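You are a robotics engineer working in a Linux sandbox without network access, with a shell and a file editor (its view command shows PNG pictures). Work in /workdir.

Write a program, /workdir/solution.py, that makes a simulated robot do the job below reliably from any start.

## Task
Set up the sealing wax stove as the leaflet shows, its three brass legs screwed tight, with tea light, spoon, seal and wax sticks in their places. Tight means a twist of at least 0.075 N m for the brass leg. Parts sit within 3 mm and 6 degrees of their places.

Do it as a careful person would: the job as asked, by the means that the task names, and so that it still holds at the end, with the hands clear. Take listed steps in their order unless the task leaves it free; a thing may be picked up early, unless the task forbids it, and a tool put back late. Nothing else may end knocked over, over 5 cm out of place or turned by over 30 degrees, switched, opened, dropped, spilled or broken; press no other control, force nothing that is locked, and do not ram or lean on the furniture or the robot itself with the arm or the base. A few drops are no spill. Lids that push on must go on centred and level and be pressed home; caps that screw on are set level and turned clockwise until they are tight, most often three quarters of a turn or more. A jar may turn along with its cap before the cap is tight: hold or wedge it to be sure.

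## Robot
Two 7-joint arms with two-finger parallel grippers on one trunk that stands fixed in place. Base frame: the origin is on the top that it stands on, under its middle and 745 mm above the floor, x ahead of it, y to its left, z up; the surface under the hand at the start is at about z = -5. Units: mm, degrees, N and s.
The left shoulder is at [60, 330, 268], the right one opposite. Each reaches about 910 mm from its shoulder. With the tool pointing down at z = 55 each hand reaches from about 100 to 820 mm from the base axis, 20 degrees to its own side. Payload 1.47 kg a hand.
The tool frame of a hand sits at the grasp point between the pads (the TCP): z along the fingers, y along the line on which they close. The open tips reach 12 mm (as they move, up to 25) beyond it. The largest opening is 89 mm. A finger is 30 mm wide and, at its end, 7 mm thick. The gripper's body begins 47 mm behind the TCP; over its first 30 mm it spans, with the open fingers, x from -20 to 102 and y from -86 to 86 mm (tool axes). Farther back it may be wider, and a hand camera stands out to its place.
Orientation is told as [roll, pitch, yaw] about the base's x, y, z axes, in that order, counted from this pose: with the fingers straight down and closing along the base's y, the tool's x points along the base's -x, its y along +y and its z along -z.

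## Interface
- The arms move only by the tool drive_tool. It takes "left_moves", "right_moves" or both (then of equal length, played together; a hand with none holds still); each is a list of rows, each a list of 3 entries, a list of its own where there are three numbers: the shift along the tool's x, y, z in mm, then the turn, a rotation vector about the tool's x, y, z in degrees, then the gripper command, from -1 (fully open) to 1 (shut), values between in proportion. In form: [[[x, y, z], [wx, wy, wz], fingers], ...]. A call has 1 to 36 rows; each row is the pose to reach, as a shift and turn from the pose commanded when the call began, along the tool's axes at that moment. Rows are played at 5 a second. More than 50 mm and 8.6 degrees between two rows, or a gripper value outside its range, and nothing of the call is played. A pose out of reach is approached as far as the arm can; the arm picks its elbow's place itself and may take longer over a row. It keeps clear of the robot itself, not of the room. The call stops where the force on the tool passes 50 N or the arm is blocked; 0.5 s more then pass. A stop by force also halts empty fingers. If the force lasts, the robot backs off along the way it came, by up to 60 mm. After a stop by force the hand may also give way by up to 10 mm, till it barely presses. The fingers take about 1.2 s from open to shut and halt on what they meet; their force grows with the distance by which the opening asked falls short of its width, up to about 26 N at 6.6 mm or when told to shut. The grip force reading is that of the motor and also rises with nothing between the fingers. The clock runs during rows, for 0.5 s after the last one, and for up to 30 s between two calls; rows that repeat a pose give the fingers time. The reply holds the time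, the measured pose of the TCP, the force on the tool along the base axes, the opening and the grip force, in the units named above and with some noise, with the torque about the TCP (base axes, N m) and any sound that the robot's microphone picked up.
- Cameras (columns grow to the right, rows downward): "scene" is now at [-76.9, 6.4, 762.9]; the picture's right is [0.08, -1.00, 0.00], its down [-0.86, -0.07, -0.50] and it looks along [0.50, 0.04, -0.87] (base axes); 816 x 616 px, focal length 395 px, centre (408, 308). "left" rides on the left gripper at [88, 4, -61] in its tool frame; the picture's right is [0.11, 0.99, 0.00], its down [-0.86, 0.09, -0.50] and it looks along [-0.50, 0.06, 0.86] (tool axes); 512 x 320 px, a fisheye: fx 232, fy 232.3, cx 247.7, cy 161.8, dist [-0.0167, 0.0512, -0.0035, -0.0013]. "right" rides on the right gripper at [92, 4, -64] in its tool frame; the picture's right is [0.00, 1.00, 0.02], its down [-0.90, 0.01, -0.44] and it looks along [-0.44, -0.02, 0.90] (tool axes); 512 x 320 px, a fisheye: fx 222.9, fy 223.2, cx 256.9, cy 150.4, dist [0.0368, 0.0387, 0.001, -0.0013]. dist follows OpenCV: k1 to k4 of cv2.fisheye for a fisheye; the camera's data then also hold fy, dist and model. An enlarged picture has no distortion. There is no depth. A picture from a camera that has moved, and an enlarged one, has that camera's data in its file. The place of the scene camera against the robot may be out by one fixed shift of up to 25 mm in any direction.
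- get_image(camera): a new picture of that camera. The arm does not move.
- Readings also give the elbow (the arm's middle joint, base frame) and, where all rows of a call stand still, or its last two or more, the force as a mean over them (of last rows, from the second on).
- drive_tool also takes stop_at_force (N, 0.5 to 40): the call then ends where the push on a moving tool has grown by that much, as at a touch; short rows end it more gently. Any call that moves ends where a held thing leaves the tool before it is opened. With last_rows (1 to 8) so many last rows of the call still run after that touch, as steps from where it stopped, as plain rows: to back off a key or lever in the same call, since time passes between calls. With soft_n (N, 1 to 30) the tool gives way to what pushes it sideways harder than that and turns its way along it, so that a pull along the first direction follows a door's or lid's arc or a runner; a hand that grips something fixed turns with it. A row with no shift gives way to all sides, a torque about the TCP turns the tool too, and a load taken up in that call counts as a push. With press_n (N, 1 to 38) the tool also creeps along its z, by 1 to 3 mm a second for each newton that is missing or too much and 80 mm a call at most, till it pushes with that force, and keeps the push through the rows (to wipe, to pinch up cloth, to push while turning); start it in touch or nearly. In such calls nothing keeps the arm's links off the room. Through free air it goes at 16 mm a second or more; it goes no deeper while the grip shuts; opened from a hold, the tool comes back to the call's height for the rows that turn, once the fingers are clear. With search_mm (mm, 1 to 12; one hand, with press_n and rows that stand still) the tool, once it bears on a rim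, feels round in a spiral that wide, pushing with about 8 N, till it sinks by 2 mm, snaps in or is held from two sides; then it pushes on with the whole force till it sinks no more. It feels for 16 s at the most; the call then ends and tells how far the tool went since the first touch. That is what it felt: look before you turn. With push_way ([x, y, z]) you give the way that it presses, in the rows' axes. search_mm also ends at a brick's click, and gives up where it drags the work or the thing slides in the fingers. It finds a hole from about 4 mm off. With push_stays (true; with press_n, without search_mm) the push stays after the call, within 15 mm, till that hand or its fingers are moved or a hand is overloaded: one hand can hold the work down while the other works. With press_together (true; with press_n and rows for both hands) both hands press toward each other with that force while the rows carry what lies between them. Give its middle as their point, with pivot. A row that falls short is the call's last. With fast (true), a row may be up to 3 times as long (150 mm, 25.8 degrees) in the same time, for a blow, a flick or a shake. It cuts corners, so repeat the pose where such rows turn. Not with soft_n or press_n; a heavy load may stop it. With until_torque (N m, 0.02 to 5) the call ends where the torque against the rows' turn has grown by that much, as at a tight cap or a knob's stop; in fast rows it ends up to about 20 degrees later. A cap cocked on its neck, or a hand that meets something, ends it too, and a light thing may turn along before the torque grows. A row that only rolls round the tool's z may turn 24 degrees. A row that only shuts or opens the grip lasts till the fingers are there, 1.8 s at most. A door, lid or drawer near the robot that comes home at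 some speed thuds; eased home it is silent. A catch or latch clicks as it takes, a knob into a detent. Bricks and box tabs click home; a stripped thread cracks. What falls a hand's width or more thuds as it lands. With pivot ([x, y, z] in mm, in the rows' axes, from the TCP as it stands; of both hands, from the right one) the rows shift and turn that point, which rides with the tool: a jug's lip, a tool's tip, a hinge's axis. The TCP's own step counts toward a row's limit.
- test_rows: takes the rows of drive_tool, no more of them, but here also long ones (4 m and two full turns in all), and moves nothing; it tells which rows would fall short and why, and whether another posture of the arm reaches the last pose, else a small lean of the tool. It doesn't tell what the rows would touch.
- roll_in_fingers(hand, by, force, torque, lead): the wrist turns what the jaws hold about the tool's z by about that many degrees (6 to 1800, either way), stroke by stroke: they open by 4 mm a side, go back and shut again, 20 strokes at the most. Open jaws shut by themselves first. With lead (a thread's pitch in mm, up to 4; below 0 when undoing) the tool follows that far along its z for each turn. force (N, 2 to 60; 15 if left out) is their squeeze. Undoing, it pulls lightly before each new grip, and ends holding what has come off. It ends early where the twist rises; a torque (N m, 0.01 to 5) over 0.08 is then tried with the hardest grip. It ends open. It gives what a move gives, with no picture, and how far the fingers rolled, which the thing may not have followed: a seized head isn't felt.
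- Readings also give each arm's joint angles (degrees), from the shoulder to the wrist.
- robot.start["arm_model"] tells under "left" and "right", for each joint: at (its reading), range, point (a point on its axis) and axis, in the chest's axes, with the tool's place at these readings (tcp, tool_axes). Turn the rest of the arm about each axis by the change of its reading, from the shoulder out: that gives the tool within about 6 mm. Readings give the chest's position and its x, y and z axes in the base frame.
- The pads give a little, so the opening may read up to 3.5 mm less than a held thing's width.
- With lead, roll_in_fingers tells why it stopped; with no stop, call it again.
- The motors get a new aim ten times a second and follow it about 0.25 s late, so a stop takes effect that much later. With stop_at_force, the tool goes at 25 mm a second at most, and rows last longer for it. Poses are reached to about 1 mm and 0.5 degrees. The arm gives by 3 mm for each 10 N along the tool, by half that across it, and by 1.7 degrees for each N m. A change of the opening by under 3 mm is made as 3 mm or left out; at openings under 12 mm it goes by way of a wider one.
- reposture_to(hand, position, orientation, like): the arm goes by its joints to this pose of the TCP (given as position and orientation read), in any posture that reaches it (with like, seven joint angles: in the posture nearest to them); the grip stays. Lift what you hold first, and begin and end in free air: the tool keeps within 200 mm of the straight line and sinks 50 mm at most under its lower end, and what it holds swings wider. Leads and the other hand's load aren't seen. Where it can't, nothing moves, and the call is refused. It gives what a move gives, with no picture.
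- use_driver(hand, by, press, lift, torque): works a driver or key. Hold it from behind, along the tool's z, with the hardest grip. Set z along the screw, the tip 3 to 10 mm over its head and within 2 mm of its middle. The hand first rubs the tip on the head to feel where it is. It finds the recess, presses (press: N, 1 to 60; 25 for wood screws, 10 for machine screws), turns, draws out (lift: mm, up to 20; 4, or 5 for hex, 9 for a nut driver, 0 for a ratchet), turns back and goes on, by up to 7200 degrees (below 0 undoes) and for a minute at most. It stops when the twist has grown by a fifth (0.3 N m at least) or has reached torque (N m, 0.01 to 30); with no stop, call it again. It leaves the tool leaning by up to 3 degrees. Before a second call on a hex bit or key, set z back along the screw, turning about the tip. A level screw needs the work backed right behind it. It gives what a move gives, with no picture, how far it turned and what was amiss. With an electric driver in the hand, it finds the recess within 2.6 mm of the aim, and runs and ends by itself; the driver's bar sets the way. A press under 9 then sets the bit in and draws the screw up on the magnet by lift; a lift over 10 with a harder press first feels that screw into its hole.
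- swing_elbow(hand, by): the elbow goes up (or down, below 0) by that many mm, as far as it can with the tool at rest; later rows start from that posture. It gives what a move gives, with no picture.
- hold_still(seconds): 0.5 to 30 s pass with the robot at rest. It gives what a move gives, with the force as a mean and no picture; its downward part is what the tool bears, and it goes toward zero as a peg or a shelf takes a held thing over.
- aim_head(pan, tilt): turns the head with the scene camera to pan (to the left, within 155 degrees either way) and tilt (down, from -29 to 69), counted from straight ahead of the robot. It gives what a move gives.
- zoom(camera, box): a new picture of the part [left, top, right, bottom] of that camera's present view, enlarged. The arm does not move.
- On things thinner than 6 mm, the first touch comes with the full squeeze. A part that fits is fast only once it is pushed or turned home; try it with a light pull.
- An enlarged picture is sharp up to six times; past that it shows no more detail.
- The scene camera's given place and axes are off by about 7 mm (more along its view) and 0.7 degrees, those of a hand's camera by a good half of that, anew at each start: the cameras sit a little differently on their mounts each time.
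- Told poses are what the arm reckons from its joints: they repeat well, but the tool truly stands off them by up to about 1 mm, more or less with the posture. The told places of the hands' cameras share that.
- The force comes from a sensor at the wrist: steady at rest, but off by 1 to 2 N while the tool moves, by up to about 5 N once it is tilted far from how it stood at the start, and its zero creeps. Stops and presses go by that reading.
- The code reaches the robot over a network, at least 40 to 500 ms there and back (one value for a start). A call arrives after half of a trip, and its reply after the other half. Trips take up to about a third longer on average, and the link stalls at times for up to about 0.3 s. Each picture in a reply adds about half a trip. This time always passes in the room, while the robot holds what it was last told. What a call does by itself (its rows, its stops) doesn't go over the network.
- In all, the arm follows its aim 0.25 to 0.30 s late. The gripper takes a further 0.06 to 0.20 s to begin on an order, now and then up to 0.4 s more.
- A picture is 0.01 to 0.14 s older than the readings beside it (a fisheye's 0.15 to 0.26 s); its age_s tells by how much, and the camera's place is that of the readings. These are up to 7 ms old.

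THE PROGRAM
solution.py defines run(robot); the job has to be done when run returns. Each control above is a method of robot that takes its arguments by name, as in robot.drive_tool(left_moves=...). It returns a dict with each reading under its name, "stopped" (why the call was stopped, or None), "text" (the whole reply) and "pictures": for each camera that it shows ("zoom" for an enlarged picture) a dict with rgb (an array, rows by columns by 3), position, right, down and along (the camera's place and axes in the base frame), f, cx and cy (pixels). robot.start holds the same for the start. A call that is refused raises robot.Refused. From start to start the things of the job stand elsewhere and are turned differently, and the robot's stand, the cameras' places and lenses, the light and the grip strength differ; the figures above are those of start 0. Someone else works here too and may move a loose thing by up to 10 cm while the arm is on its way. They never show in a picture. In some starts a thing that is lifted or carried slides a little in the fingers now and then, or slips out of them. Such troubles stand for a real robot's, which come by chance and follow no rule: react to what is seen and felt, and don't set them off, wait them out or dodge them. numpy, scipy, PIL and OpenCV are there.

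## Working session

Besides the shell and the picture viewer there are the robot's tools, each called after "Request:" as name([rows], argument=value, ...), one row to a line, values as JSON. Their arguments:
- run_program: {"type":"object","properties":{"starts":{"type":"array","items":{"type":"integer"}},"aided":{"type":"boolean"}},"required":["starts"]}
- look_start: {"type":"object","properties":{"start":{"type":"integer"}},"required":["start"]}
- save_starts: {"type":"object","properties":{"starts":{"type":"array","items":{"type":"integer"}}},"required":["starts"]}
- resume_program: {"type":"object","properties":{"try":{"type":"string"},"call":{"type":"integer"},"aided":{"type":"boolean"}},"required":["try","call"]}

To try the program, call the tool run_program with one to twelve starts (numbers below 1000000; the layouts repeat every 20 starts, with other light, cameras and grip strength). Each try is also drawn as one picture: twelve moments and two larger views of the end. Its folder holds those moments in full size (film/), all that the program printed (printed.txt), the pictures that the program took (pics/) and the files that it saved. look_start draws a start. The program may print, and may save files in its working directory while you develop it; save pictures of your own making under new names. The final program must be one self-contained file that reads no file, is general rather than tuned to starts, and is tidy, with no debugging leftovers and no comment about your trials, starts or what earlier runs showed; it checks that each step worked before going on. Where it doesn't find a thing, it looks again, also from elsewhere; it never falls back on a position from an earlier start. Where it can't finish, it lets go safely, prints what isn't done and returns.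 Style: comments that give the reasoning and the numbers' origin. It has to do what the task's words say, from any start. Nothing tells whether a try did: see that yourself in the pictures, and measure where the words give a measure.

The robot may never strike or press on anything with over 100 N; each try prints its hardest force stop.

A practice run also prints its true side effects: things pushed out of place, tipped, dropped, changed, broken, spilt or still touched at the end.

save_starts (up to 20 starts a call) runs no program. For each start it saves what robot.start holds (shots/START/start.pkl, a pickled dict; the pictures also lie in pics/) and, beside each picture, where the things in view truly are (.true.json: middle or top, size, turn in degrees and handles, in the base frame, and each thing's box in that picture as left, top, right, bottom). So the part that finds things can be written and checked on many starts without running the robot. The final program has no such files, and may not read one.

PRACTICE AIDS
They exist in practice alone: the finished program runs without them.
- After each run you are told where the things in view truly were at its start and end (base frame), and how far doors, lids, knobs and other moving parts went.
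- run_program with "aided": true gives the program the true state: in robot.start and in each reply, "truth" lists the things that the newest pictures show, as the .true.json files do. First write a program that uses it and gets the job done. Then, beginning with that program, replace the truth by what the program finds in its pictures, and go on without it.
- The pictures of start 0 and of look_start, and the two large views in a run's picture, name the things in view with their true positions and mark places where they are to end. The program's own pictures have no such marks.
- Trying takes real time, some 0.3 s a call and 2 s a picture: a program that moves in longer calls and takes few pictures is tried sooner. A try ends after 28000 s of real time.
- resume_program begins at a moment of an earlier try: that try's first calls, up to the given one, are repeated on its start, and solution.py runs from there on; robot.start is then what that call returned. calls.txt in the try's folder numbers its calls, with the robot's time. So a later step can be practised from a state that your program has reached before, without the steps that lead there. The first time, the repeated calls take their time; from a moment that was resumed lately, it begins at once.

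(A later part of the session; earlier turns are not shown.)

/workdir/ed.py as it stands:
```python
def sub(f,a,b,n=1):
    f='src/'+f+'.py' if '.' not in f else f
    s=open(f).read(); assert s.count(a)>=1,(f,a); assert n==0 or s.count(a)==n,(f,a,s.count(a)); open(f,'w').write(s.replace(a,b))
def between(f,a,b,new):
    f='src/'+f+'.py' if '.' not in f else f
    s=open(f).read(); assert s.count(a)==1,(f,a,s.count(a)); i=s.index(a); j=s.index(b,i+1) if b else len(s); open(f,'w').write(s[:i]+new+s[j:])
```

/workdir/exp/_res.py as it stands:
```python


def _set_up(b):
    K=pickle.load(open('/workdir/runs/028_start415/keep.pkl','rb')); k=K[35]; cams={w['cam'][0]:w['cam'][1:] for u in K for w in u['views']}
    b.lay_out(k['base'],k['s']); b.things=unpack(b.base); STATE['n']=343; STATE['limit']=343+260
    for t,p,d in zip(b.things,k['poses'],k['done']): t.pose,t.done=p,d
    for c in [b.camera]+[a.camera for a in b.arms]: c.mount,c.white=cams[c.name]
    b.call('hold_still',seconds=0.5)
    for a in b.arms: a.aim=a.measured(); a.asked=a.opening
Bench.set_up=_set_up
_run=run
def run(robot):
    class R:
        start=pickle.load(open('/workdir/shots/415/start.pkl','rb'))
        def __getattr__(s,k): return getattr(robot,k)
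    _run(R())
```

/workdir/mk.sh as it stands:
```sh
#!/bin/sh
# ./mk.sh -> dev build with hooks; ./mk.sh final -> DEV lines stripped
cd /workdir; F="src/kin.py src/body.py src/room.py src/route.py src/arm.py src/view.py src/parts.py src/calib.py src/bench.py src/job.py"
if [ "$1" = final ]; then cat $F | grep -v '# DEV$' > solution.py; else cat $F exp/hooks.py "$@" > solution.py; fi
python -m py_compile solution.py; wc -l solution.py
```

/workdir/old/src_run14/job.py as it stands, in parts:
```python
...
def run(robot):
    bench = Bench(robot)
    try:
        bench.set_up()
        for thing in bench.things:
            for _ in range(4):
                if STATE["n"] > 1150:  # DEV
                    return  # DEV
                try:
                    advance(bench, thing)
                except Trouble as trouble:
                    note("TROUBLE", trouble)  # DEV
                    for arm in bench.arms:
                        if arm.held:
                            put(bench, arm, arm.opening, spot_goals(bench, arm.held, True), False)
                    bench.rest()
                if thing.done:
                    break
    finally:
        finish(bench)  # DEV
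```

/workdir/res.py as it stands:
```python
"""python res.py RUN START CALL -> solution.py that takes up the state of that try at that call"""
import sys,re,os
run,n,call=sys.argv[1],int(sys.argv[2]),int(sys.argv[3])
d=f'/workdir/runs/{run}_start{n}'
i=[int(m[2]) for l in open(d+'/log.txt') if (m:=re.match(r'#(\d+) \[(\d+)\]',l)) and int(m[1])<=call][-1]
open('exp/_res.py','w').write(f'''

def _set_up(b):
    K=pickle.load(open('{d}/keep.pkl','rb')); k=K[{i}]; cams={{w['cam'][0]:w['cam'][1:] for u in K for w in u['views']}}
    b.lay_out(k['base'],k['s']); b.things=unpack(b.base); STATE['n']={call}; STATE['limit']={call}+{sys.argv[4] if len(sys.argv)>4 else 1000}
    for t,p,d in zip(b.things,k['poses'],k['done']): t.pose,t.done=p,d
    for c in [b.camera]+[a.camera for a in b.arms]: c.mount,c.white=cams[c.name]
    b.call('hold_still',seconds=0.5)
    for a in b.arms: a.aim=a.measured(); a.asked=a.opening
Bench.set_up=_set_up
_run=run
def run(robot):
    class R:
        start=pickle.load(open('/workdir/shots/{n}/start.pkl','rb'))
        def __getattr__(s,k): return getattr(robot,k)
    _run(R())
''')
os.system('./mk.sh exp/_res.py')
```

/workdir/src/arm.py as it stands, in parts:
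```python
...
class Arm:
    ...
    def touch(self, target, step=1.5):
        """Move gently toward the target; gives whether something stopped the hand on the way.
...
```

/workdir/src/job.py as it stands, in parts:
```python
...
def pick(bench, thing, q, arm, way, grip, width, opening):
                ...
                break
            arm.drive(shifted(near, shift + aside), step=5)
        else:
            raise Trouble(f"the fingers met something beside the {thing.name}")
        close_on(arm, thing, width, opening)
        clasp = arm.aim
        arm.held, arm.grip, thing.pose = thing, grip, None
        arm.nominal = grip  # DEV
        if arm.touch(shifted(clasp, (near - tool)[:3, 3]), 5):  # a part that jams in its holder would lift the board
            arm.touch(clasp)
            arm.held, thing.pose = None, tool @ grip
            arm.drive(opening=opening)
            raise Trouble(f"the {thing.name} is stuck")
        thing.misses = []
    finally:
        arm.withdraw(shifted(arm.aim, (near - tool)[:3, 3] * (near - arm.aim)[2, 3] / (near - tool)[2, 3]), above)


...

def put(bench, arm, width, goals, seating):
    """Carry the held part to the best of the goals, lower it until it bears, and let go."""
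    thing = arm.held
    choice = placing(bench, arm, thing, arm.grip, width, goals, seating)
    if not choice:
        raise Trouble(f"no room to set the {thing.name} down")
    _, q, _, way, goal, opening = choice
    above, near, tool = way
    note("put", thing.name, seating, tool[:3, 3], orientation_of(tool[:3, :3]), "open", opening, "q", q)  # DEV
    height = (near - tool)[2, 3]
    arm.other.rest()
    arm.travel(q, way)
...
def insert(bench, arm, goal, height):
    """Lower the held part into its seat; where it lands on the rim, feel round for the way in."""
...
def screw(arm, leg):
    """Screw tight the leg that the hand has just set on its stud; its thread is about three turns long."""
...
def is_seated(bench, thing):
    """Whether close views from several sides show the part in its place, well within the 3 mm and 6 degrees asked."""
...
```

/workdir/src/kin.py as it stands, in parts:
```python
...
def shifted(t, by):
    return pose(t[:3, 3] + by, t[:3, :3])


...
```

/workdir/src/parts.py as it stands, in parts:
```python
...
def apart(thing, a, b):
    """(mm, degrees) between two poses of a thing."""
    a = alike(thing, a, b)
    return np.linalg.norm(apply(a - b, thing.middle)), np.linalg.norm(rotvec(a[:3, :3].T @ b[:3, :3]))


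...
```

```bash
cd /workdir && cat > /tmp/e.py <<'EOF'
import sys; sys.path.insert(0,'/workdir')
from ed import *
sub('job','''        if arm.touch(shifted(clasp, (near - tool)[:3, 3]), 5):  # a part that jams in its holder would lift the board
''','''        if type(thing) is Leg and tool[2, 2] < -0.99 and apart(thing, tool @ grip, thing.seat)[0] < 5:
            screw(arm, thing)  # it is on its stud already, and its thread may have taken
        elif arm.touch(shifted(clasp, (near - tool)[:3, 3]), 5):  # a part that jams in its holder would lift the board
''')
sub('job','''        put(bench, arm, width, goals, seating)
        thing.parked_at = None if seating else thing.centre
        thing.done = seating and (thing.done or is_seated(bench, thing))
''','''        if arm.held:
            put(bench, arm, width, goals, seating)
        thing.parked_at = None if seating else thing.centre
        thing.done = thing.done or seating and is_seated(bench, thing)
''')
EOF
python /tmp/e.py; sed -n '160,171p' runs/020_start234/log.txt | cut -c1-130;  sed -n '293,300p' runs/027_start303/log.txt | cut -c1-130; python res.py 020 234 188 130
```

```text
    176 drive l 514.6 [156.7, 195.5, 59.6] [-0.4, 44.0, 31.7] F [-0.6, 0.6, -0.2] [-0.07, -0.05, 0.09] w 4.4 0.0 q7 -160.9  ['stop
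    178 drive l 519.9 [180.2, 209.6, 112.9] [-0.4, 44.0, 31.7] F [-0.1, 0.6, -0.1] [-0.07, -0.01, 0.07] w 4.4 0.0 q7 -156.1   
#178 TROUBLE the brass leg slipped
    179 repos l 521.5 [313.8, 258.7, 196.6] [-2.2, 23.2, 27.8] F [0.3, 0.7, -0.1] [-0.07, 0.04, 0.03] w 4.4 0.0 q7 -153.0 dq 1  
    180 repos l 523.9 [409.8, 329.6, 324.7] [-0.1, 0.1, 30.0] F [-0.5, -0.5, -0.4] [0.08, -0.08, 0.0] w 4.4 0.0 q7 -149.7 dq 1  
#181 base [-0.08  0.48 -0.  ] 0.76
#188 [26] found brass leg 0.83 [ 87.4 261.3   6.7] tilt 90.0 err [-0.6 -1.7  0.7] tt 90
    189 repos l 536.7 [301.3, 171.2, 267.3] [5.7, 0.3, 39.8] F [-0.6, 0.0, -0.2] [0.0, -0.1, -0.01] w 4.4 0.1 q7 -105.2 dq 1  
    190 repos l 538.9 [151.1, 124.4, 207.0] [8.4, -8.4, 49.4] F [-0.1, 0.1, -0.3] [0.0, -0.01, 0.0] w 4.4 0.0 q7 -60.6 dq 1  
    191 drive l 544.0 [42.6, 171.5, 148.2] [-0.2, -17.9, 60.0] F [-0.4, -0.1, 0.1] [0.02, -0.05, -0.01] w 4.4 0.0 q7 -31.4   
    194 drive l 551.6 [142.2, 178.0, 147.5] [0.2, -18.0, 119.9] F [-0.7, 0.2, 0.1] [-0.04, -0.1, -0.02] w 4.4 0.0 q7 -7.2   
#196 [27] locate brass leg 0.81 [ 87.9 262.3   6.9] tilt 89.3 err [-0.1 -0.7  0.9] tt 90
#344 [33] perched brass leg 0.60 [128.3 309.5   0.4] tilt 80.7 err [1.3 0.5 0.4] tt 90
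    345 repos l 809.1 [250.2, 386.5, 197.0] [0.0, -17.9, -150.3] F [-0.5, -0.6, 0.7] [0.1, -0.09, 0.01] w 30.1 0.0 q7 8.9 dq 0  
    348 repos l 811.9 [265.2, 316.8, 196.8] [-0.2, -17.9, 179.8] F [0.0, -0.4, 0.7] [0.05, -0.03, 0.0] w 30.1 0.1 q7 1.9 dq 0  
    349 repos l 813.2 [255.3, 243.1, 196.8] [-0.4, -17.9, 150.0] F [-0.5, -0.3, 0.6] [0.02, -0.08, 0.0] w 30.1 0.1 q7 -5.1 dq 1  
#351 [34] locate brass leg 0.57 [126.8 309.3  -0.4] tilt 83.7 err [-0.2  0.3 -0.4] tt 90
    352 repos l 817.6 [337.9, 292.5, 127.5] [0.3, -0.3, 149.9] F [-0.3, -0.3, 1.0] [0.04, -0.04, 0.01] w 30.1 0.1 q7 -21.7 dq 0  
    355 repos l 821.6 [326.5, 306.1, 127.5] [0.1, 0.0, -119.8] F [0.0, -0.3, 0.9] [0.05, 0.0, 0.01] w 30.1 0.0 q7 63.5 dq 1  
#357 [35] locate stove ring 0.54 [325.  293.1   9.6] tilt 0.2 err [-0.   0.1  0.6] tt 0
2282 solution.py
```

Request:
resume_program(try="020_start234", call=188, aided=true)

```text
start 234: the program ran to its end; ended at 822 s after 132 calls; force stops 0; side effects: none; picture: runs/032_start234/film.png
truly, at the start (base frame, mm): red wax stick middle [230.0, -290.0, 49.0], turned 93.0 degrees; blue wax stick middle [207.0, -255.0, 49.0], turned 175.0 degrees; tea light middle [360.0, 127.0, 18.0], turned 151.0 degrees; wooden stove ring middle [394.0, 225.0, 16.0], turned 31.0 degrees; melting spoon middle [420.0, -3.0, 18.0], turned 69.0 degrees; seal stamp middle [193.0, 34.0, 49.0], turned 144.0 degrees; brass leg middle [236.0, 230.0, 18.0], turned -139.0 degrees; brass leg middle [238.0, 154.0, 18.0], turned 131.0 degrees; brass leg middle [149.0, 189.0, 18.0], turned -58.0 degrees; leaflet middle [572.0, -4.0, 132.0], turned -89.0 degrees; marble stove base middle [282.0, -10.0, 52.0], turned -89.0 degrees; green project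 board middle [302.0, -10.0, 12.0], turned -89.0 degrees
truly, at the end (base frame, mm): red wax stick middle [230.0, -290.0, 49.0], turned 93.0 degrees; blue wax stick middle [207.0, -255.0, 49.0], turned 175.0 degrees; tea light middle [360.0, 127.0, 18.0], turned 151.0 degrees; wooden stove ring middle [394.0, 225.0, 16.0], turned 31.0 degrees; melting spoon middle [420.0, -3.0, 18.0], turned 69.0 degrees; seal stamp middle [193.0, 34.0, 49.0], turned 144.0 degrees; brass leg middle [266.0, 226.0, 37.0], turned 31.0 degrees; brass leg middle [281.0, 71.0, 58.0], turned -115.0 degrees; brass leg middle [88.0, 263.0, 6.0], turned 120.0 degrees; leaflet middle [572.0, -4.0, 132.0], turned -89.0 degrees
Setback: no hand can bring the brass leg to its seat.
Setback: the brass leg slipped.
CRASH
Not in place: brass leg, brass leg, tea light, stove ring, spoon, seal, red wax stick, blue wax stick.
```

```bash
cd /workdir; timeout 500 python sim.py kept "[(234,27),(303,34),(301,36),(319,29)]"; grep -n "slipped" -B7 runs/032_start234/log.txt | cut -c1-200 | head -24
```

```text
68-#261 [6] near brass leg 0.86 [267.6 227.2  18.5] tilt 89.2 err [0.6 0.2 0.5] tt 90
69-    262 drive l 702.5 [271.0, 243.2, 57.7] [0.3, 59.3, 79.6] F [0.2, 1.3, -0.3] [-0.13, 0.01, 0.02] w 30.4 0.0 q7 -166.5   
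70-    263 drive l 705.4 [271.3, 243.1, 39.4] [0.3, 59.3, 79.6] F [0.5, 0.1, -0.3] [-0.05, 0.03, -0.05] w 30.4 0.1 q7 -170.3   
71-    264 drive l 707.5 [271.3, 243.1, 39.4] [0.2, 59.3, 79.6] F [0.6, 0.0, -0.4] [-0.06, 0.02, -0.03] w 14.5 28.4 q7 -170.4   
72-    265 drive l 709.3 [270.5, 243.3, 57.4] [0.2, 59.2, 79.6] F [0.2, 0.9, -0.2] [-0.09, 0.01, 0.0] w 3.2 0.1 q7 -166.5  ['stopped in row 5 (left hand): the held thing left the tool'] S
73-    267 drive l 713.9 [270.6, 243.2, 57.2] [0.3, 59.3, 79.6] F [0.2, 0.8, -0.2] [-0.09, 0.01, 0.0] w 3.2 0.0 q7 -166.6   
74-    268 drive l 716.0 [277.3, 276.9, 103.0] [0.2, 59.2, 79.5] F [0.5, 0.8, -0.5] [-0.12, 0.04, -0.04] w 3.2 0.0 q7 -158.7   
75:#268 TROUBLE the brass leg slippedmultiprocessing.pool.RemoteTraceback: 
"""
Traceback (most recent call last):
  File "/workdir/sim.py", line 99, in kept
    n,j=a; t0=time.time(); k=keep(n)[j]; r,b=bench_for(n%20); LOG.clear(); b.lay_out(k['base'],k['s']); b.things=unpack(b.base)
                             ~~~~~~~^^^
IndexError: list index out of range
"""

The above exception was the direct cause of the following exception:

Traceback (most recent call last):
  File "/workdir/sim.py", line 131, in <module>
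    for l in Pool(2).imap(f,eval(sys.argv[2])): print(l,flush=True)
             ~~~~~~~~~~~~^^^^^^^^^^^^^^^^^^^^^
IndexError: list index out of range
```

```bash
cd /workdir && ls && cat mk.sh && wc -l src/*.py
```

```text
__pycache__
calib.pkl
dev.py
e.py
ed.py
exp
mk.sh
mont.py
old
pics
res.py
runs
shots
show.py
sim.py
solution.py
spoon.pkl
src
start0
starts.pkl
tea.pkl
v1.py
v2.py
v3.py
v4.py
v5.py
v6.py
v7.py
v8.py
w1.py
w2.py
w3.py
x1.py
x10.py
x11.py
x12.py
x12b.py
x13.py
x14.py
x2.py
x3.py
x4.py
x5.py
x5b.py
x6.py
x7.py
x8.py
x9.py
y1.py
y10.py
y11.py
y12.py
y13.py
y14.py
y15.py
y2.py
y3.py
y4.py
y5.py
y6.py
y7.py
y8.py
y9.py
#!/bin/sh
# ./mk.sh -> dev build with hooks; ./mk.sh final -> DEV lines stripped
cd /workdir; F="src/kin.py src/body.py src/room.py src/route.py src/arm.py src/view.py src/parts.py src/calib.py src/bench.py src/job.py"
if [ "$1" = final ]; then cat $F | grep -v '# DEV$' > solution.py; else cat $F exp/hooks.py "$@" > solution.py; fi
python -m py_compile solution.py; wc -l solution.py
   194 src/arm.py
   330 src/bench.py
    61 src/body.py
    89 src/calib.py
   503 src/job.py
   151 src/kin.py
   469 src/parts.py
    80 src/room.py
   121 src/route.py
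   232 src/view.py
  2230 total
```

```bash
cd /workdir && ./mk.sh && (time C=1 timeout 560 python sim.py layouts "[12,8,19,16,3]" 2>&1 | tail -30 | cut -c1-200)
```

```text
2266 solution.py
12 41s n330 room8  c0:None c1:95 legL27>28@91lie c0:111 legL59>29@75 c0:39 c0:None c1:None c0:37 seaL25>25@106 c0:127 c1:213 legR60>29@63 c0:40 c0:87 legR27>62@118 c0:53 c0:63 c0:62 c0:55 spoL16>8@116
8 42s n309 room7 ['brass leg'] !replan c0:84 legL27>62@89 c0:42 c0:98 legR44 !replan !replan !replan !replan !replan !the right arm does not keep to its way c0:115 legR44>45@345 c0:40 c0:48 c0:63 rinL
19 46s n308 room8  c0:None c1:85 legR12>14@83lie c0:64 legL59>29@74 c0:34 c0:77 legR26>62@90 c0:37 c0:61 legL44>45@83 c0:44 c0:75 c0:56 c0:58 spoR7>8@115 c0:35 c0:40 redR25>25@115 c0:55
16 45s n266 room17 ['brass leg'] c0:59 legL44>45@89 c0:32 c0:None c1:84 legL3>14@109lie c0:116 legR61>29@111 c0:34 c0:54 c0:50 c0:72 spoR17>24@122 c0:47 seaR24>24@124 c0:39 redR26>24@122 c0:50 bluR24>
3 28s n227 room8 ['brass leg'] c0:59 legL59>29@75 c0:38 c0:84 legR28>62@117 c0:38 c0:55 c0:67 c0:87 c0:35 c0:40 redR25>25@115 c0:48 bluR24>24@115
real	1m54.480s
user	3m20.437s
sys	0m0.157s
```

```bash
cd /workdir && cat src/kin.py src/body.py src/room.py src/route.py
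```

```text
from contextlib import suppress
from functools import lru_cache
from itertools import chain as chain_of, product

import numpy as np
import cv2
from scipy.spatial.transform import Rotation

X, Y, Z = np.eye(3)


class Trouble(Exception):
    """A step did not work out; the program clears its hands, looks again and has another go."""


class Refusal(Trouble):
    """The robot refused a call, and nothing moved."""


class Slip(Trouble):
    """A held part has left its place in the fingers."""


def unit(v):
    v = np.asarray(v, float)
    return v / np.linalg.norm(v, axis=-1, keepdims=True)


def rot(axis, degrees):
    """Rotation matrices about one axis, for one angle or an array of them."""
    x, y, z = unit(axis)
    k = np.array([[0, -z, y], [z, 0, -x], [-y, x, 0]])
    a = np.radians(np.asarray(degrees, float))[..., None, None]
    return np.eye(3) + np.sin(a) * k + (1 - np.cos(a)) * (k @ k)


def rotvec(matrix):
    return Rotation.from_matrix(matrix).as_rotvec(degrees=True)


def from_rotvec(vector):
    return Rotation.from_rotvec(vector, degrees=True).as_matrix()


def pose(position=(0, 0, 0), axes=np.eye(3)):
    t = np.eye(4)
    t[:3, :3], t[:3, 3] = axes, position
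    return t


def apply(t, points):
    return np.asarray(points, float) @ t[:3, :3].T + t[:3, 3]


def shifted(t, by):
    return pose(t[:3, 3] + by, t[:3, :3])


def wrap(degrees, period=360):
    return degrees - period * np.round(degrees / period)


def first(items):
    return items[0]


def nearest(points, options):
    """For each point, the nearest of the options."""
    return options[np.linalg.norm(points[:, None] - options, axis=-1).argmin(1)]


inv = np.linalg.inv
DOWN = np.diag([-1.0, 1.0, -1.0])  # the tool's axes at orientation [0, 0, 0]


def axes_of(orientation):
    return Rotation.from_euler("xyz", orientation, degrees=True).as_matrix() @ DOWN


def orientation_of(axes):
    r = axes @ DOWN
    return np.degrees(np.arctan2([r[2, 1], -r[2, 0], r[1, 0]], [r[2, 2], np.hypot(r[0, 0], r[1, 0]), r[0, 0]]))


class Chain:
    """Kinematics of one arm, taken from robot.start["arm_model"] and wound back to all joints at zero."""

    def __init__(self, start, hand):
        model = start["arm_model"][hand]
        t = pose(start["chest position"], np.array(start["chest axes"]).T)
        self.point, self.axis = [], []
        for point, axis, reading in zip(model["point"], model["axis"], model["at"]):
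            self.point.append(apply(t, point))
            self.axis.append(np.round(t[:3, :3] @ axis))
            back = rot(axis, -reading)
            t = t @ pose(point - back @ point, back)
        self.tool = t @ pose(model["tcp"], np.array(model["tool_axes"]).T)
        self.low, self.high = np.array(model["range"]).T

    def joint(self, i, angles):
        t = np.zeros(np.shape(angles) + (4, 4))
        t[..., :3, :3] = rot(self.axis[i], angles)
        t[..., :3, 3] = self.point[i] - t[..., :3, :3] @ self.point[i]
        t[..., 3, 3] = 1
        return t

    def links(self, q):
        """How each of the seven links has moved from its place at zero, for joint angles q (..., 7)."""
        q = np.asarray(q, float)
        moves = [self.joint(0, q[..., 0])]
        for i in range(1, 7):
            moves.append(moves[-1] @ self.joint(i, q[..., i]))
        return moves

    def forward(self, q):
        return self.links(q)[-1] @ self.tool

    def postures(self, target, step=8.0, spare=8.0):
        """The joint angles that give the tool's pose, about step degrees apart, by a sweep of the last joint.

        The first three axes meet in the shoulder and the fifth and sixth in the wrist, so the distance between
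        these two points fixes the elbow, and the shoulder's bearing from the wrist fixes joints five and six.
        """
        shoulder, elbow, wrist = self.point[0], self.point[3], self.point[4]
        sign = self.axis[0][2]
        q7 = np.arange(self.low[6] + spare, self.high[6] - spare, 0.5)
        sixth = target @ inv(self.tool) @ self.joint(6, -q7)
        home = shoulder - (sixth[:, :3, :3] @ wrist + sixth[:, :3, 3])
        upper, fore = shoulder - elbow, wrist - elbow
        a, b = np.linalg.norm(upper), np.linalg.norm(fore)
        found = []
        with np.errstate(invalid="ignore"):
            inner = np.arccos((a * a + b * b - (home**2).sum(1)) / (2 * a * b))
            q4 = np.degrees(np.arctan2(upper[0], upper[2]) - np.arctan2(fore[0], fore[2]) - inner) % 360
            in4 = rot(Y, -q4) @ upper - fore
            in6 = np.einsum("nji,nj->ni", sixth[:, :3, :3], home)
            swing = np.arccos(in4[:, 2] / np.hypot(in6[:, 0], in6[:, 2]))
        for branch in (swing, -swing):
            q6 = np.degrees(branch - np.arctan2(in6[:, 0], in6[:, 2]))
            in5 = np.einsum("nij,nj->ni", rot(Y, q6), in6)
            q5 = np.degrees(np.arctan2(in4[:, 1], in4[:, 0]) - np.arctan2(in5[:, 1], in5[:, 0]))
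            r = sixth[:, :3, :3] @ rot(Y, -q6) @ rot(Z, -q5) @ rot(Y, -q4)
            q1 = np.degrees(np.arctan2(r[:, 1, 2], r[:, 0, 2]))
            q2 = np.degrees(np.arctan2(np.hypot(r[:, 0, 2], r[:, 1, 2]), r[:, 2, 2]))
            q3 = np.degrees(np.arctan2(r[:, 2, 1], -r[:, 2, 0]))
            for half, lean in ((0, q2), (180, -q2)):
                found.append(np.stack([sign * q1 + half, lean, sign * q3 + half, q4, sign * q5, q6, q7], 1))
        q = wrap(np.concatenate(found))
        q = q[((q >= self.low + spare) & (q <= self.high - spare)).all(1)]
        way = np.cumsum(np.linalg.norm(np.diff(q, axis=0, prepend=q[:1]), axis=1))
        return q[np.unique(way // step, return_index=True)[1]]


def beads(a, b, radius, gap=None):
    """Spheres [x, y, z, radius] in a row from a to b."""
    a, b = np.array(a, float), np.array(b, float)
    n = int(np.ceil(np.linalg.norm(b - a) / (gap or radius))) + 1
    return as_spheres(np.linspace(a, b, n), radius)


def as_spheres(points, radius=0.0):
    points = np.asarray(points, float)
    return np.concatenate([points, np.full_like(points[..., :1], radius)], -1)


# The right arm at zero as spheres round its shoulder, by link; the left arm is its mirror image. The joints' places
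# are those of arm_model, the radii and the housings that bulge to one side were measured in the scene picture.
LINK_SPHERES = {
    0: np.r_[beads((0, 0, -215), (0, 0, 0), 50), beads((0, 40, 0), (0, 90, 0), 52)],
    1: np.r_[beads((0, 100, 40), (0, 95, 90), 44), beads((0, 60, 110), (0, 0, 125), 50), [[0, 0, 175, 48]]],
    2: beads((10, 0, 215), (52, 0, 293), 50),
    3: np.r_[beads((52, -40, 293), (52, -90, 293), 50), beads((30, -95, 320), (-25, -92, 385), 44),
             beads((-25, -45, 385), (-25, 0, 385), 48), [[-25, 0, 440, 44]]],
    4: np.r_[beads((-25, 0, 490), (-25, -5, 535), 42), beads((-25, -45, 560), (-25, -65, 635), 40)],
    5: np.r_[beads((-25, 0, 635), (-101, 0, 635), 44), [[-101, 0, 670, 42]]],
}


WIDE = 88.7  # the largest opening


def tip_reach(opening):
    """How far the finger tips stand beyond the TCP: they swing on 55 mm links, 12 mm when open, 25 at most."""
    return np.sqrt(55.0**2 - (opening / 2 - 9) ** 2) - 29.9


@lru_cache(200)
def hand_spheres(opening):
    """The gripper as spheres in the tool frame: finger plates with their ribs, knuckles, body and camera."""
    tip, half = tip_reach(opening), opening / 2
    side = [beads((-12.5, half + 3.5, z), (12.5, half + 3.5, z), 3.5, 6.3) for z in (tip - 3.5, tip - 9)]
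    side += [beads((x, half + 3.5, tip - 15), (x, half + 3.5, tip - 38), 3.5, 6) for x in (-12.5, 12.5)]
    side += [beads((0, half + 7, tip - 14), (0, half + 7, tip - 36), 7)]
    side += [beads((x, half + 12, tip - 47), (x, half + 26, tip - 61), 11) for x in (-6, 6)]
    side += [[[0, 42 + 0.7 * half, -55 - 0.3 * half, 15], [0, 45 + 0.3 * half, -80, 14]]]
    side += [beads((x, 8, -60), (x, 36, -60), 14) for x in (-7, 7)] + [[[0, 26, -80, 29], [0, 18, -108, 36]]]
    side = np.concatenate(side + [beads((-42, 6, -90), (-42, 6, -110), 17)])  # the box on the gripper's back
    middle = [beads((0, 0, -135), (0, 0, -185), 41), [[0, -44, -157, 14], [0, 44, -157, 14]],
              [[96, 3, -75, 25]], beads((40, 0, -108), (80, 3, -85), 10, 16)]
    return np.concatenate([side, side * [1, -1, 1, 1]] + middle)


def carried(moves, spheres):
    """Spheres (n, 4) moved by each of the transforms (..., 4, 4)."""
    centres = spheres[:, :3] @ np.swapaxes(moves[..., :3, :3], -1, -2) + moves[..., None, :3, 3]
    return np.concatenate([centres, np.broadcast_to(spheres[:, 3:], centres.shape[:-1] + (1,))], -1)


def arm_spheres(chain, q, first=0):
    moves = chain.links(q)
    mirror, shoulder = [1, chain.axis[0][2], 1, 1], np.r_[chain.point[0], 0]
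    return np.concatenate([carried(moves[i], s * mirror + shoulder) for i, s in LINK_SPHERES.items() if i >= first], -2)


class Solid:
    """A box, or with round_=True a cylinder along z, that lies between two corners in some frame."""

    def __init__(self, frame, low, high, round_=False):
        low, high = np.array(low, float), np.array(high, float)
        self.frame, self.half, self.round = frame @ pose((low + high) / 2), (high - low) / 2, round_
        self.extent = np.abs(self.frame[:3, :3]) @ self.half
        self.top = self.frame[2, 3] + self.extent[2]

    def distance(self, points):
        local = (points - self.frame[:3, 3]) @ self.frame[:3, :3]
        if self.round:
            out = np.stack([np.hypot(local[..., 0], local[..., 1]), np.abs(local[..., 2])], -1) - self.half[1:]
        else:
            out = np.abs(local) - self.half
        return np.linalg.norm(np.maximum(out, 0), axis=-1) + np.minimum(out.max(-1), 0)


def drum(frame, radius, bottom, top, at=(0, 0)):
    return Solid(frame, (at[0] - radius, at[1] - radius, bottom), (at[0] + radius, at[1] + radius, top), True)


FAR = 40.0  # more room than this counts as free


def gaps(spheres, solids, far=FAR):
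    """For each sphere (..., 4), its distance to the nearest solid, or far at most."""
    flat = spheres.reshape(-1, 4)
    least = np.full(len(flat), far)
    low, high = (flat[:, :3] - flat[:, 3:] - far).T.copy(), (flat[:, :3] + flat[:, 3:] + far).T.copy()
    lowest, highest = low.min(1, initial=np.inf), high.max(1, initial=-np.inf)
    for solid in solids:
        a, b = solid.frame[:3, 3] - solid.extent, solid.frame[:3, 3] + solid.extent
        if (lowest > b).any() or (highest < a).any():
            continue
        near = np.flatnonzero(((low < b[:, None]) & (high > a[:, None])).all(0))
        if len(near):
            least[near] = np.minimum(least[near], solid.distance(flat[near, :3]) - flat[near, 3])
    return least.reshape(spheres.shape[:-1])


def sphere_gap(a, b):
    """The least distance between two sets of spheres, (..., n, 4) and (..., m, 4)."""
    a, b = a.astype(np.float32), b.astype(np.float32)
    p, q = a[..., :3], b[..., :3]
    square = (p * p).sum(-1)[..., None] + (q * q).sum(-1)[..., None, :] - 2 * p @ np.swapaxes(q, -1, -2)
    return (np.sqrt(np.abs(square)) - a[..., 3:] - b[..., None, :, 3]).min((-1, -2))


# The robot's fixed parts, as the hand cameras show them: the camera mast's foot, neck, cross block and leaning
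# pole, the head, and the flanges at the arms' feet.
MAST = [
    drum(pose(), 56, -15, 58), drum(pose(), 36, 58, 90), Solid(pose(), (-128, -30, 88), (78, 30, 112)),
    drum(pose((-12, 0, 110), rot(Y, -14)), 22, 0, 680), Solid(pose(), (-220, -70, 700), (-50, 70, 840)),
]
FEET = [drum(pose(), 64, -15, 14, (60, y)) for y in (-330, 330)]
# What drive_tool keeps the hands off, as test_rows tells it: the mast, and the arms' columns, which narrow at the foot.
TRUNK = MAST + [drum(pose(), radius, bottom, 320, (60, y)) for radius, bottom in ((54, 0), (64, 45)) for y in (-330, 330)]


def trunk_room(tools):
    """The room between the trunk and a hand, which drive_tool counts as wide open and with a ball round its TCP."""
    shape = hand_spheres(WIDE)
    return gaps(carried(tools, np.r_[shape[shape[:, 3] > 8], [[0, 0, 0, 30]]]), TRUNK).min(-1)


def walls(board):
    """The corner of the room in which the bench stands, round the middle of the project board's top.

    The side wall is 615 mm to its right, the back wall 370 mm behind it, with a shelf high up. The leaflet leans
    back by 30 degrees from about 172 mm behind, or a little nearer; it may stand further to either side.
    """
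    leaflet = board @ pose((0, 172, -12), rot(X, -28))
    return [
        Solid(board, (612, -2000, -100), (900, 600, 2000)), Solid(board, (-2000, 365, -100), (900, 600, 2000)),
        Solid(board, (-700, 120, 620), (900, 600, 2000)),
        Solid(leaflet, (-300, 0, -100), (300, 200, 50)), Solid(leaflet, (-300, -5, 50), (300, 200, 305)),
    ]


LINK_MARGIN = 14.0  # the links' spheres are good to about 10 mm, and the arm lands a few degrees off a posture asked
OWN_MARGIN = 28.0  # below this the robot, which keeps clear of itself, may refuse; after setbacks that is risked
TRAVEL_MARGIN = 22.0  # a part seen by the scene camera alone may be 12 mm off, and moves cut corners
REST = np.array([0.0, -25, 0, 125, 0, 80, 0])  # hand high and straight ahead of its shoulder, beside the board
STRIDE = np.array([35, 35, 35, 35, 45, 45, 120])  # the most that each joint turns in one call


class Route:
    """A way through free air for an arm and its load, from its present posture to a goal."""

    def __init__(self, arm, goal):
        self.arm, self.chain, self.ends = arm, arm.chain, np.array([arm.q, goal])
        self.shape, self.solids, self.other = arm.shape(), arm.bench.solids(), arm.other.spheres()
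        self.level = arm.held and arm.held.spills and (self.chain.forward(self.ends) @ arm.grip)[:, 2, 2].min() > 0.9
        self.short = np.minimum(self.room(self.ends) - 0.5, 0)

    def room(self, q):
        """For postures q, what is to spare round the links, round the hand, and in the lean of a load that spills."""
        tool = self.chain.forward(q)
        level = tool[:, 2, :3] @ self.arm.grip[:3, 2] if self.level else np.ones(len(q))
        return np.stack([self.arm.link_room(q, self.shape, self.solids, self.other),
                         gaps(carried(tool, self.shape), self.solids).min(1) - TRAVEL_MARGIN,
                         100 * (level - np.cos(np.radians(20)))], 1)

    def free(self, a, b):
        """Whether the straight run in joint space is clear. An end may itself be tight: near it, no tighter will do."""
        q = np.linspace(a, b, int(np.abs((b - a) * [1, 1, 1, 1, 0.6, 0.6, 0.3]).max() / 1.5) + 2)
        nearness = np.clip(1.2 - np.linalg.norm((q[:, None] - self.ends)[..., :6], axis=-1) / 25, 0, 1)
        return bool((self.room(q) >= (nearness[..., None] * self.short).min(1)).all())

    def low_ways(self):
        """Ways that keep a load low, as it may fall: the hand turns as in joint space while the load goes straight."""
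        run = np.linspace(*self.ends, max(int(1.5 * np.abs(np.diff(self.ends, axis=0) / STRIDE).max()) + 2, 5))
        tools = self.chain.forward(run)
        places = (tools @ self.arm.grip)[:, :3, 3]
        shifts = np.linspace(places[0], places[-1], len(run)) - places
        for lift, ahead in product((0, 35, 70, 110), (0, 70, 140)):
            options = [self.chain.postures(shifted(tool, shift + lift * Z + ahead * X), 3.0)
                       for tool, shift in zip(tools[1:-1], shifts[1:-1])]
            stops = [nearest(q[None], postures)[0] for q, postures in zip(run[1:-1], options) if len(postures)]
            yield [self.ends[0], *stops, self.ends[1]]

    def detour(self):
        """A way found by growing a random tree from each end, with its short cuts taken."""
        rng = self.arm.bench.rng
        low = np.maximum(np.minimum(self.ends.min(0), REST) - 35, self.chain.low + 8)
        high = np.minimum(np.maximum(self.ends.max(0), REST) + 35, self.chain.high - 8)
        trees = [[[end]] for end in self.ends]
        for i in range(400):
            q = rng.uniform(low, high)
            if i % 3 < 2:  # mostly postures with the hand high and pointing down
                q[1:6] = REST[1:6] + rng.uniform(-20, 25) * np.array([1, 0, -1, 0, 0])
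                q[[3, 5]] += rng.uniform(-10, 15) * np.array([1, -1])
            met = []
            for tree in trees:
                branch = min(tree, key=lambda b: np.linalg.norm((b[-1] - q)[:6]))
                if self.free(branch[-1], q):
                    tree.append(branch + [q])
                    met.append(tree[-1])
                elif self.free(branch[-1], 0.7 * branch[-1] + 0.3 * q):
                    tree.append(branch + [0.7 * branch[-1] + 0.3 * q])
            if len(met) == 2:
                way, kept = met[0] + met[1][-2::-1], [0]
                while kept[-1] < len(way) - 1:
                    at = kept[-1]
                    kept.append(next(j for j in range(len(way) - 1, at, -1) if j == at + 1 or self.free(way[at], way[j])))
                return [way[j] for j in kept]
        raise Trouble(f"no clear way for the {self.arm.hand} arm")

    def stops(self):
        """The postures on the way, both ends included, a stride apart at most."""
        for way in chain_of(self.low_ways() if self.arm.held else [], [list(self.ends)]):
            if all(map(self.free, way, way[1:])):
                break
        else:
            way = self.detour()
        return way[:1] + [q for a, b in zip(way, way[1:])
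                          for q in np.linspace(a, b, int(np.abs((b - a) / STRIDE).max()) + 2)[1:]]

    def reposture(self, q, target):
        """Go to the next stop by the joints, which keeps the elbow on the plan; gives whether that was done.

        In a tight or nearly singular posture reposture_to may pick a quite different one, so it is not asked there.
        """
        arm, run = self.arm, np.linspace(self.arm.q, q, 12)
        hand = hand_spheres(arm.opening)
        body = np.concatenate([arm_spheres(self.chain, run, 1), carried(self.chain.forward(run), hand)], 1)
        room = min(arm.own_room(run, hand, self.other).min(), gaps(body, MAST + FEET).min())
        if room < OWN_MARGIN + 10 or abs(q[1]) < 7 or abs(q[5]) < 10 or not self.free(arm.q, q):
            return False
        try:
            arm.move("reposture_to", target, hand=arm.hand, position=target[:3, 3].tolist(),
                     orientation=orientation_of(target[:3, :3]).tolist(), like=q.tolist())
        except Refusal:
            return False
        return True

    def glide(self, last, q, target):
        """Go to the next stop by drive_tool, if the elbow stays clear that way too; gives whether that was done."""
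        track = [*self.chain.forward(np.linspace(last, q, min(int(np.abs(q - last).sum() / 6) + 3, 36)))[1:], target]
        room = self.arm.follow(self.arm.q[None], track[::-5][::-1], self.shape, self.solids, self.other)[0]
        if room[0] < self.short[:, 0].min() - LINK_MARGIN / 2:
            return False
        self.arm.play(track)
        return True

    def take(self, end):
        """Go along the way to the tool pose end; gives False as soon as the arm cannot keep to it."""
        stops = self.stops()
        for last, q in zip(stops, stops[1:]):
            target = end if q is stops[-1] else self.chain.forward(q)
            strayed = np.abs((self.arm.q - last) / STRIDE)[3:6].max() > 1
            if strayed or not (self.reposture(q, target) or self.glide(last, q, target)):
                return False
            if self.arm.bench.readings["stopped"]:
                raise Trouble(f"the {self.arm.hand} arm was stopped on its way")
            if np.linalg.norm((self.arm.measured() - target)[:3, 3]) > 4:
                return False
        return True
```

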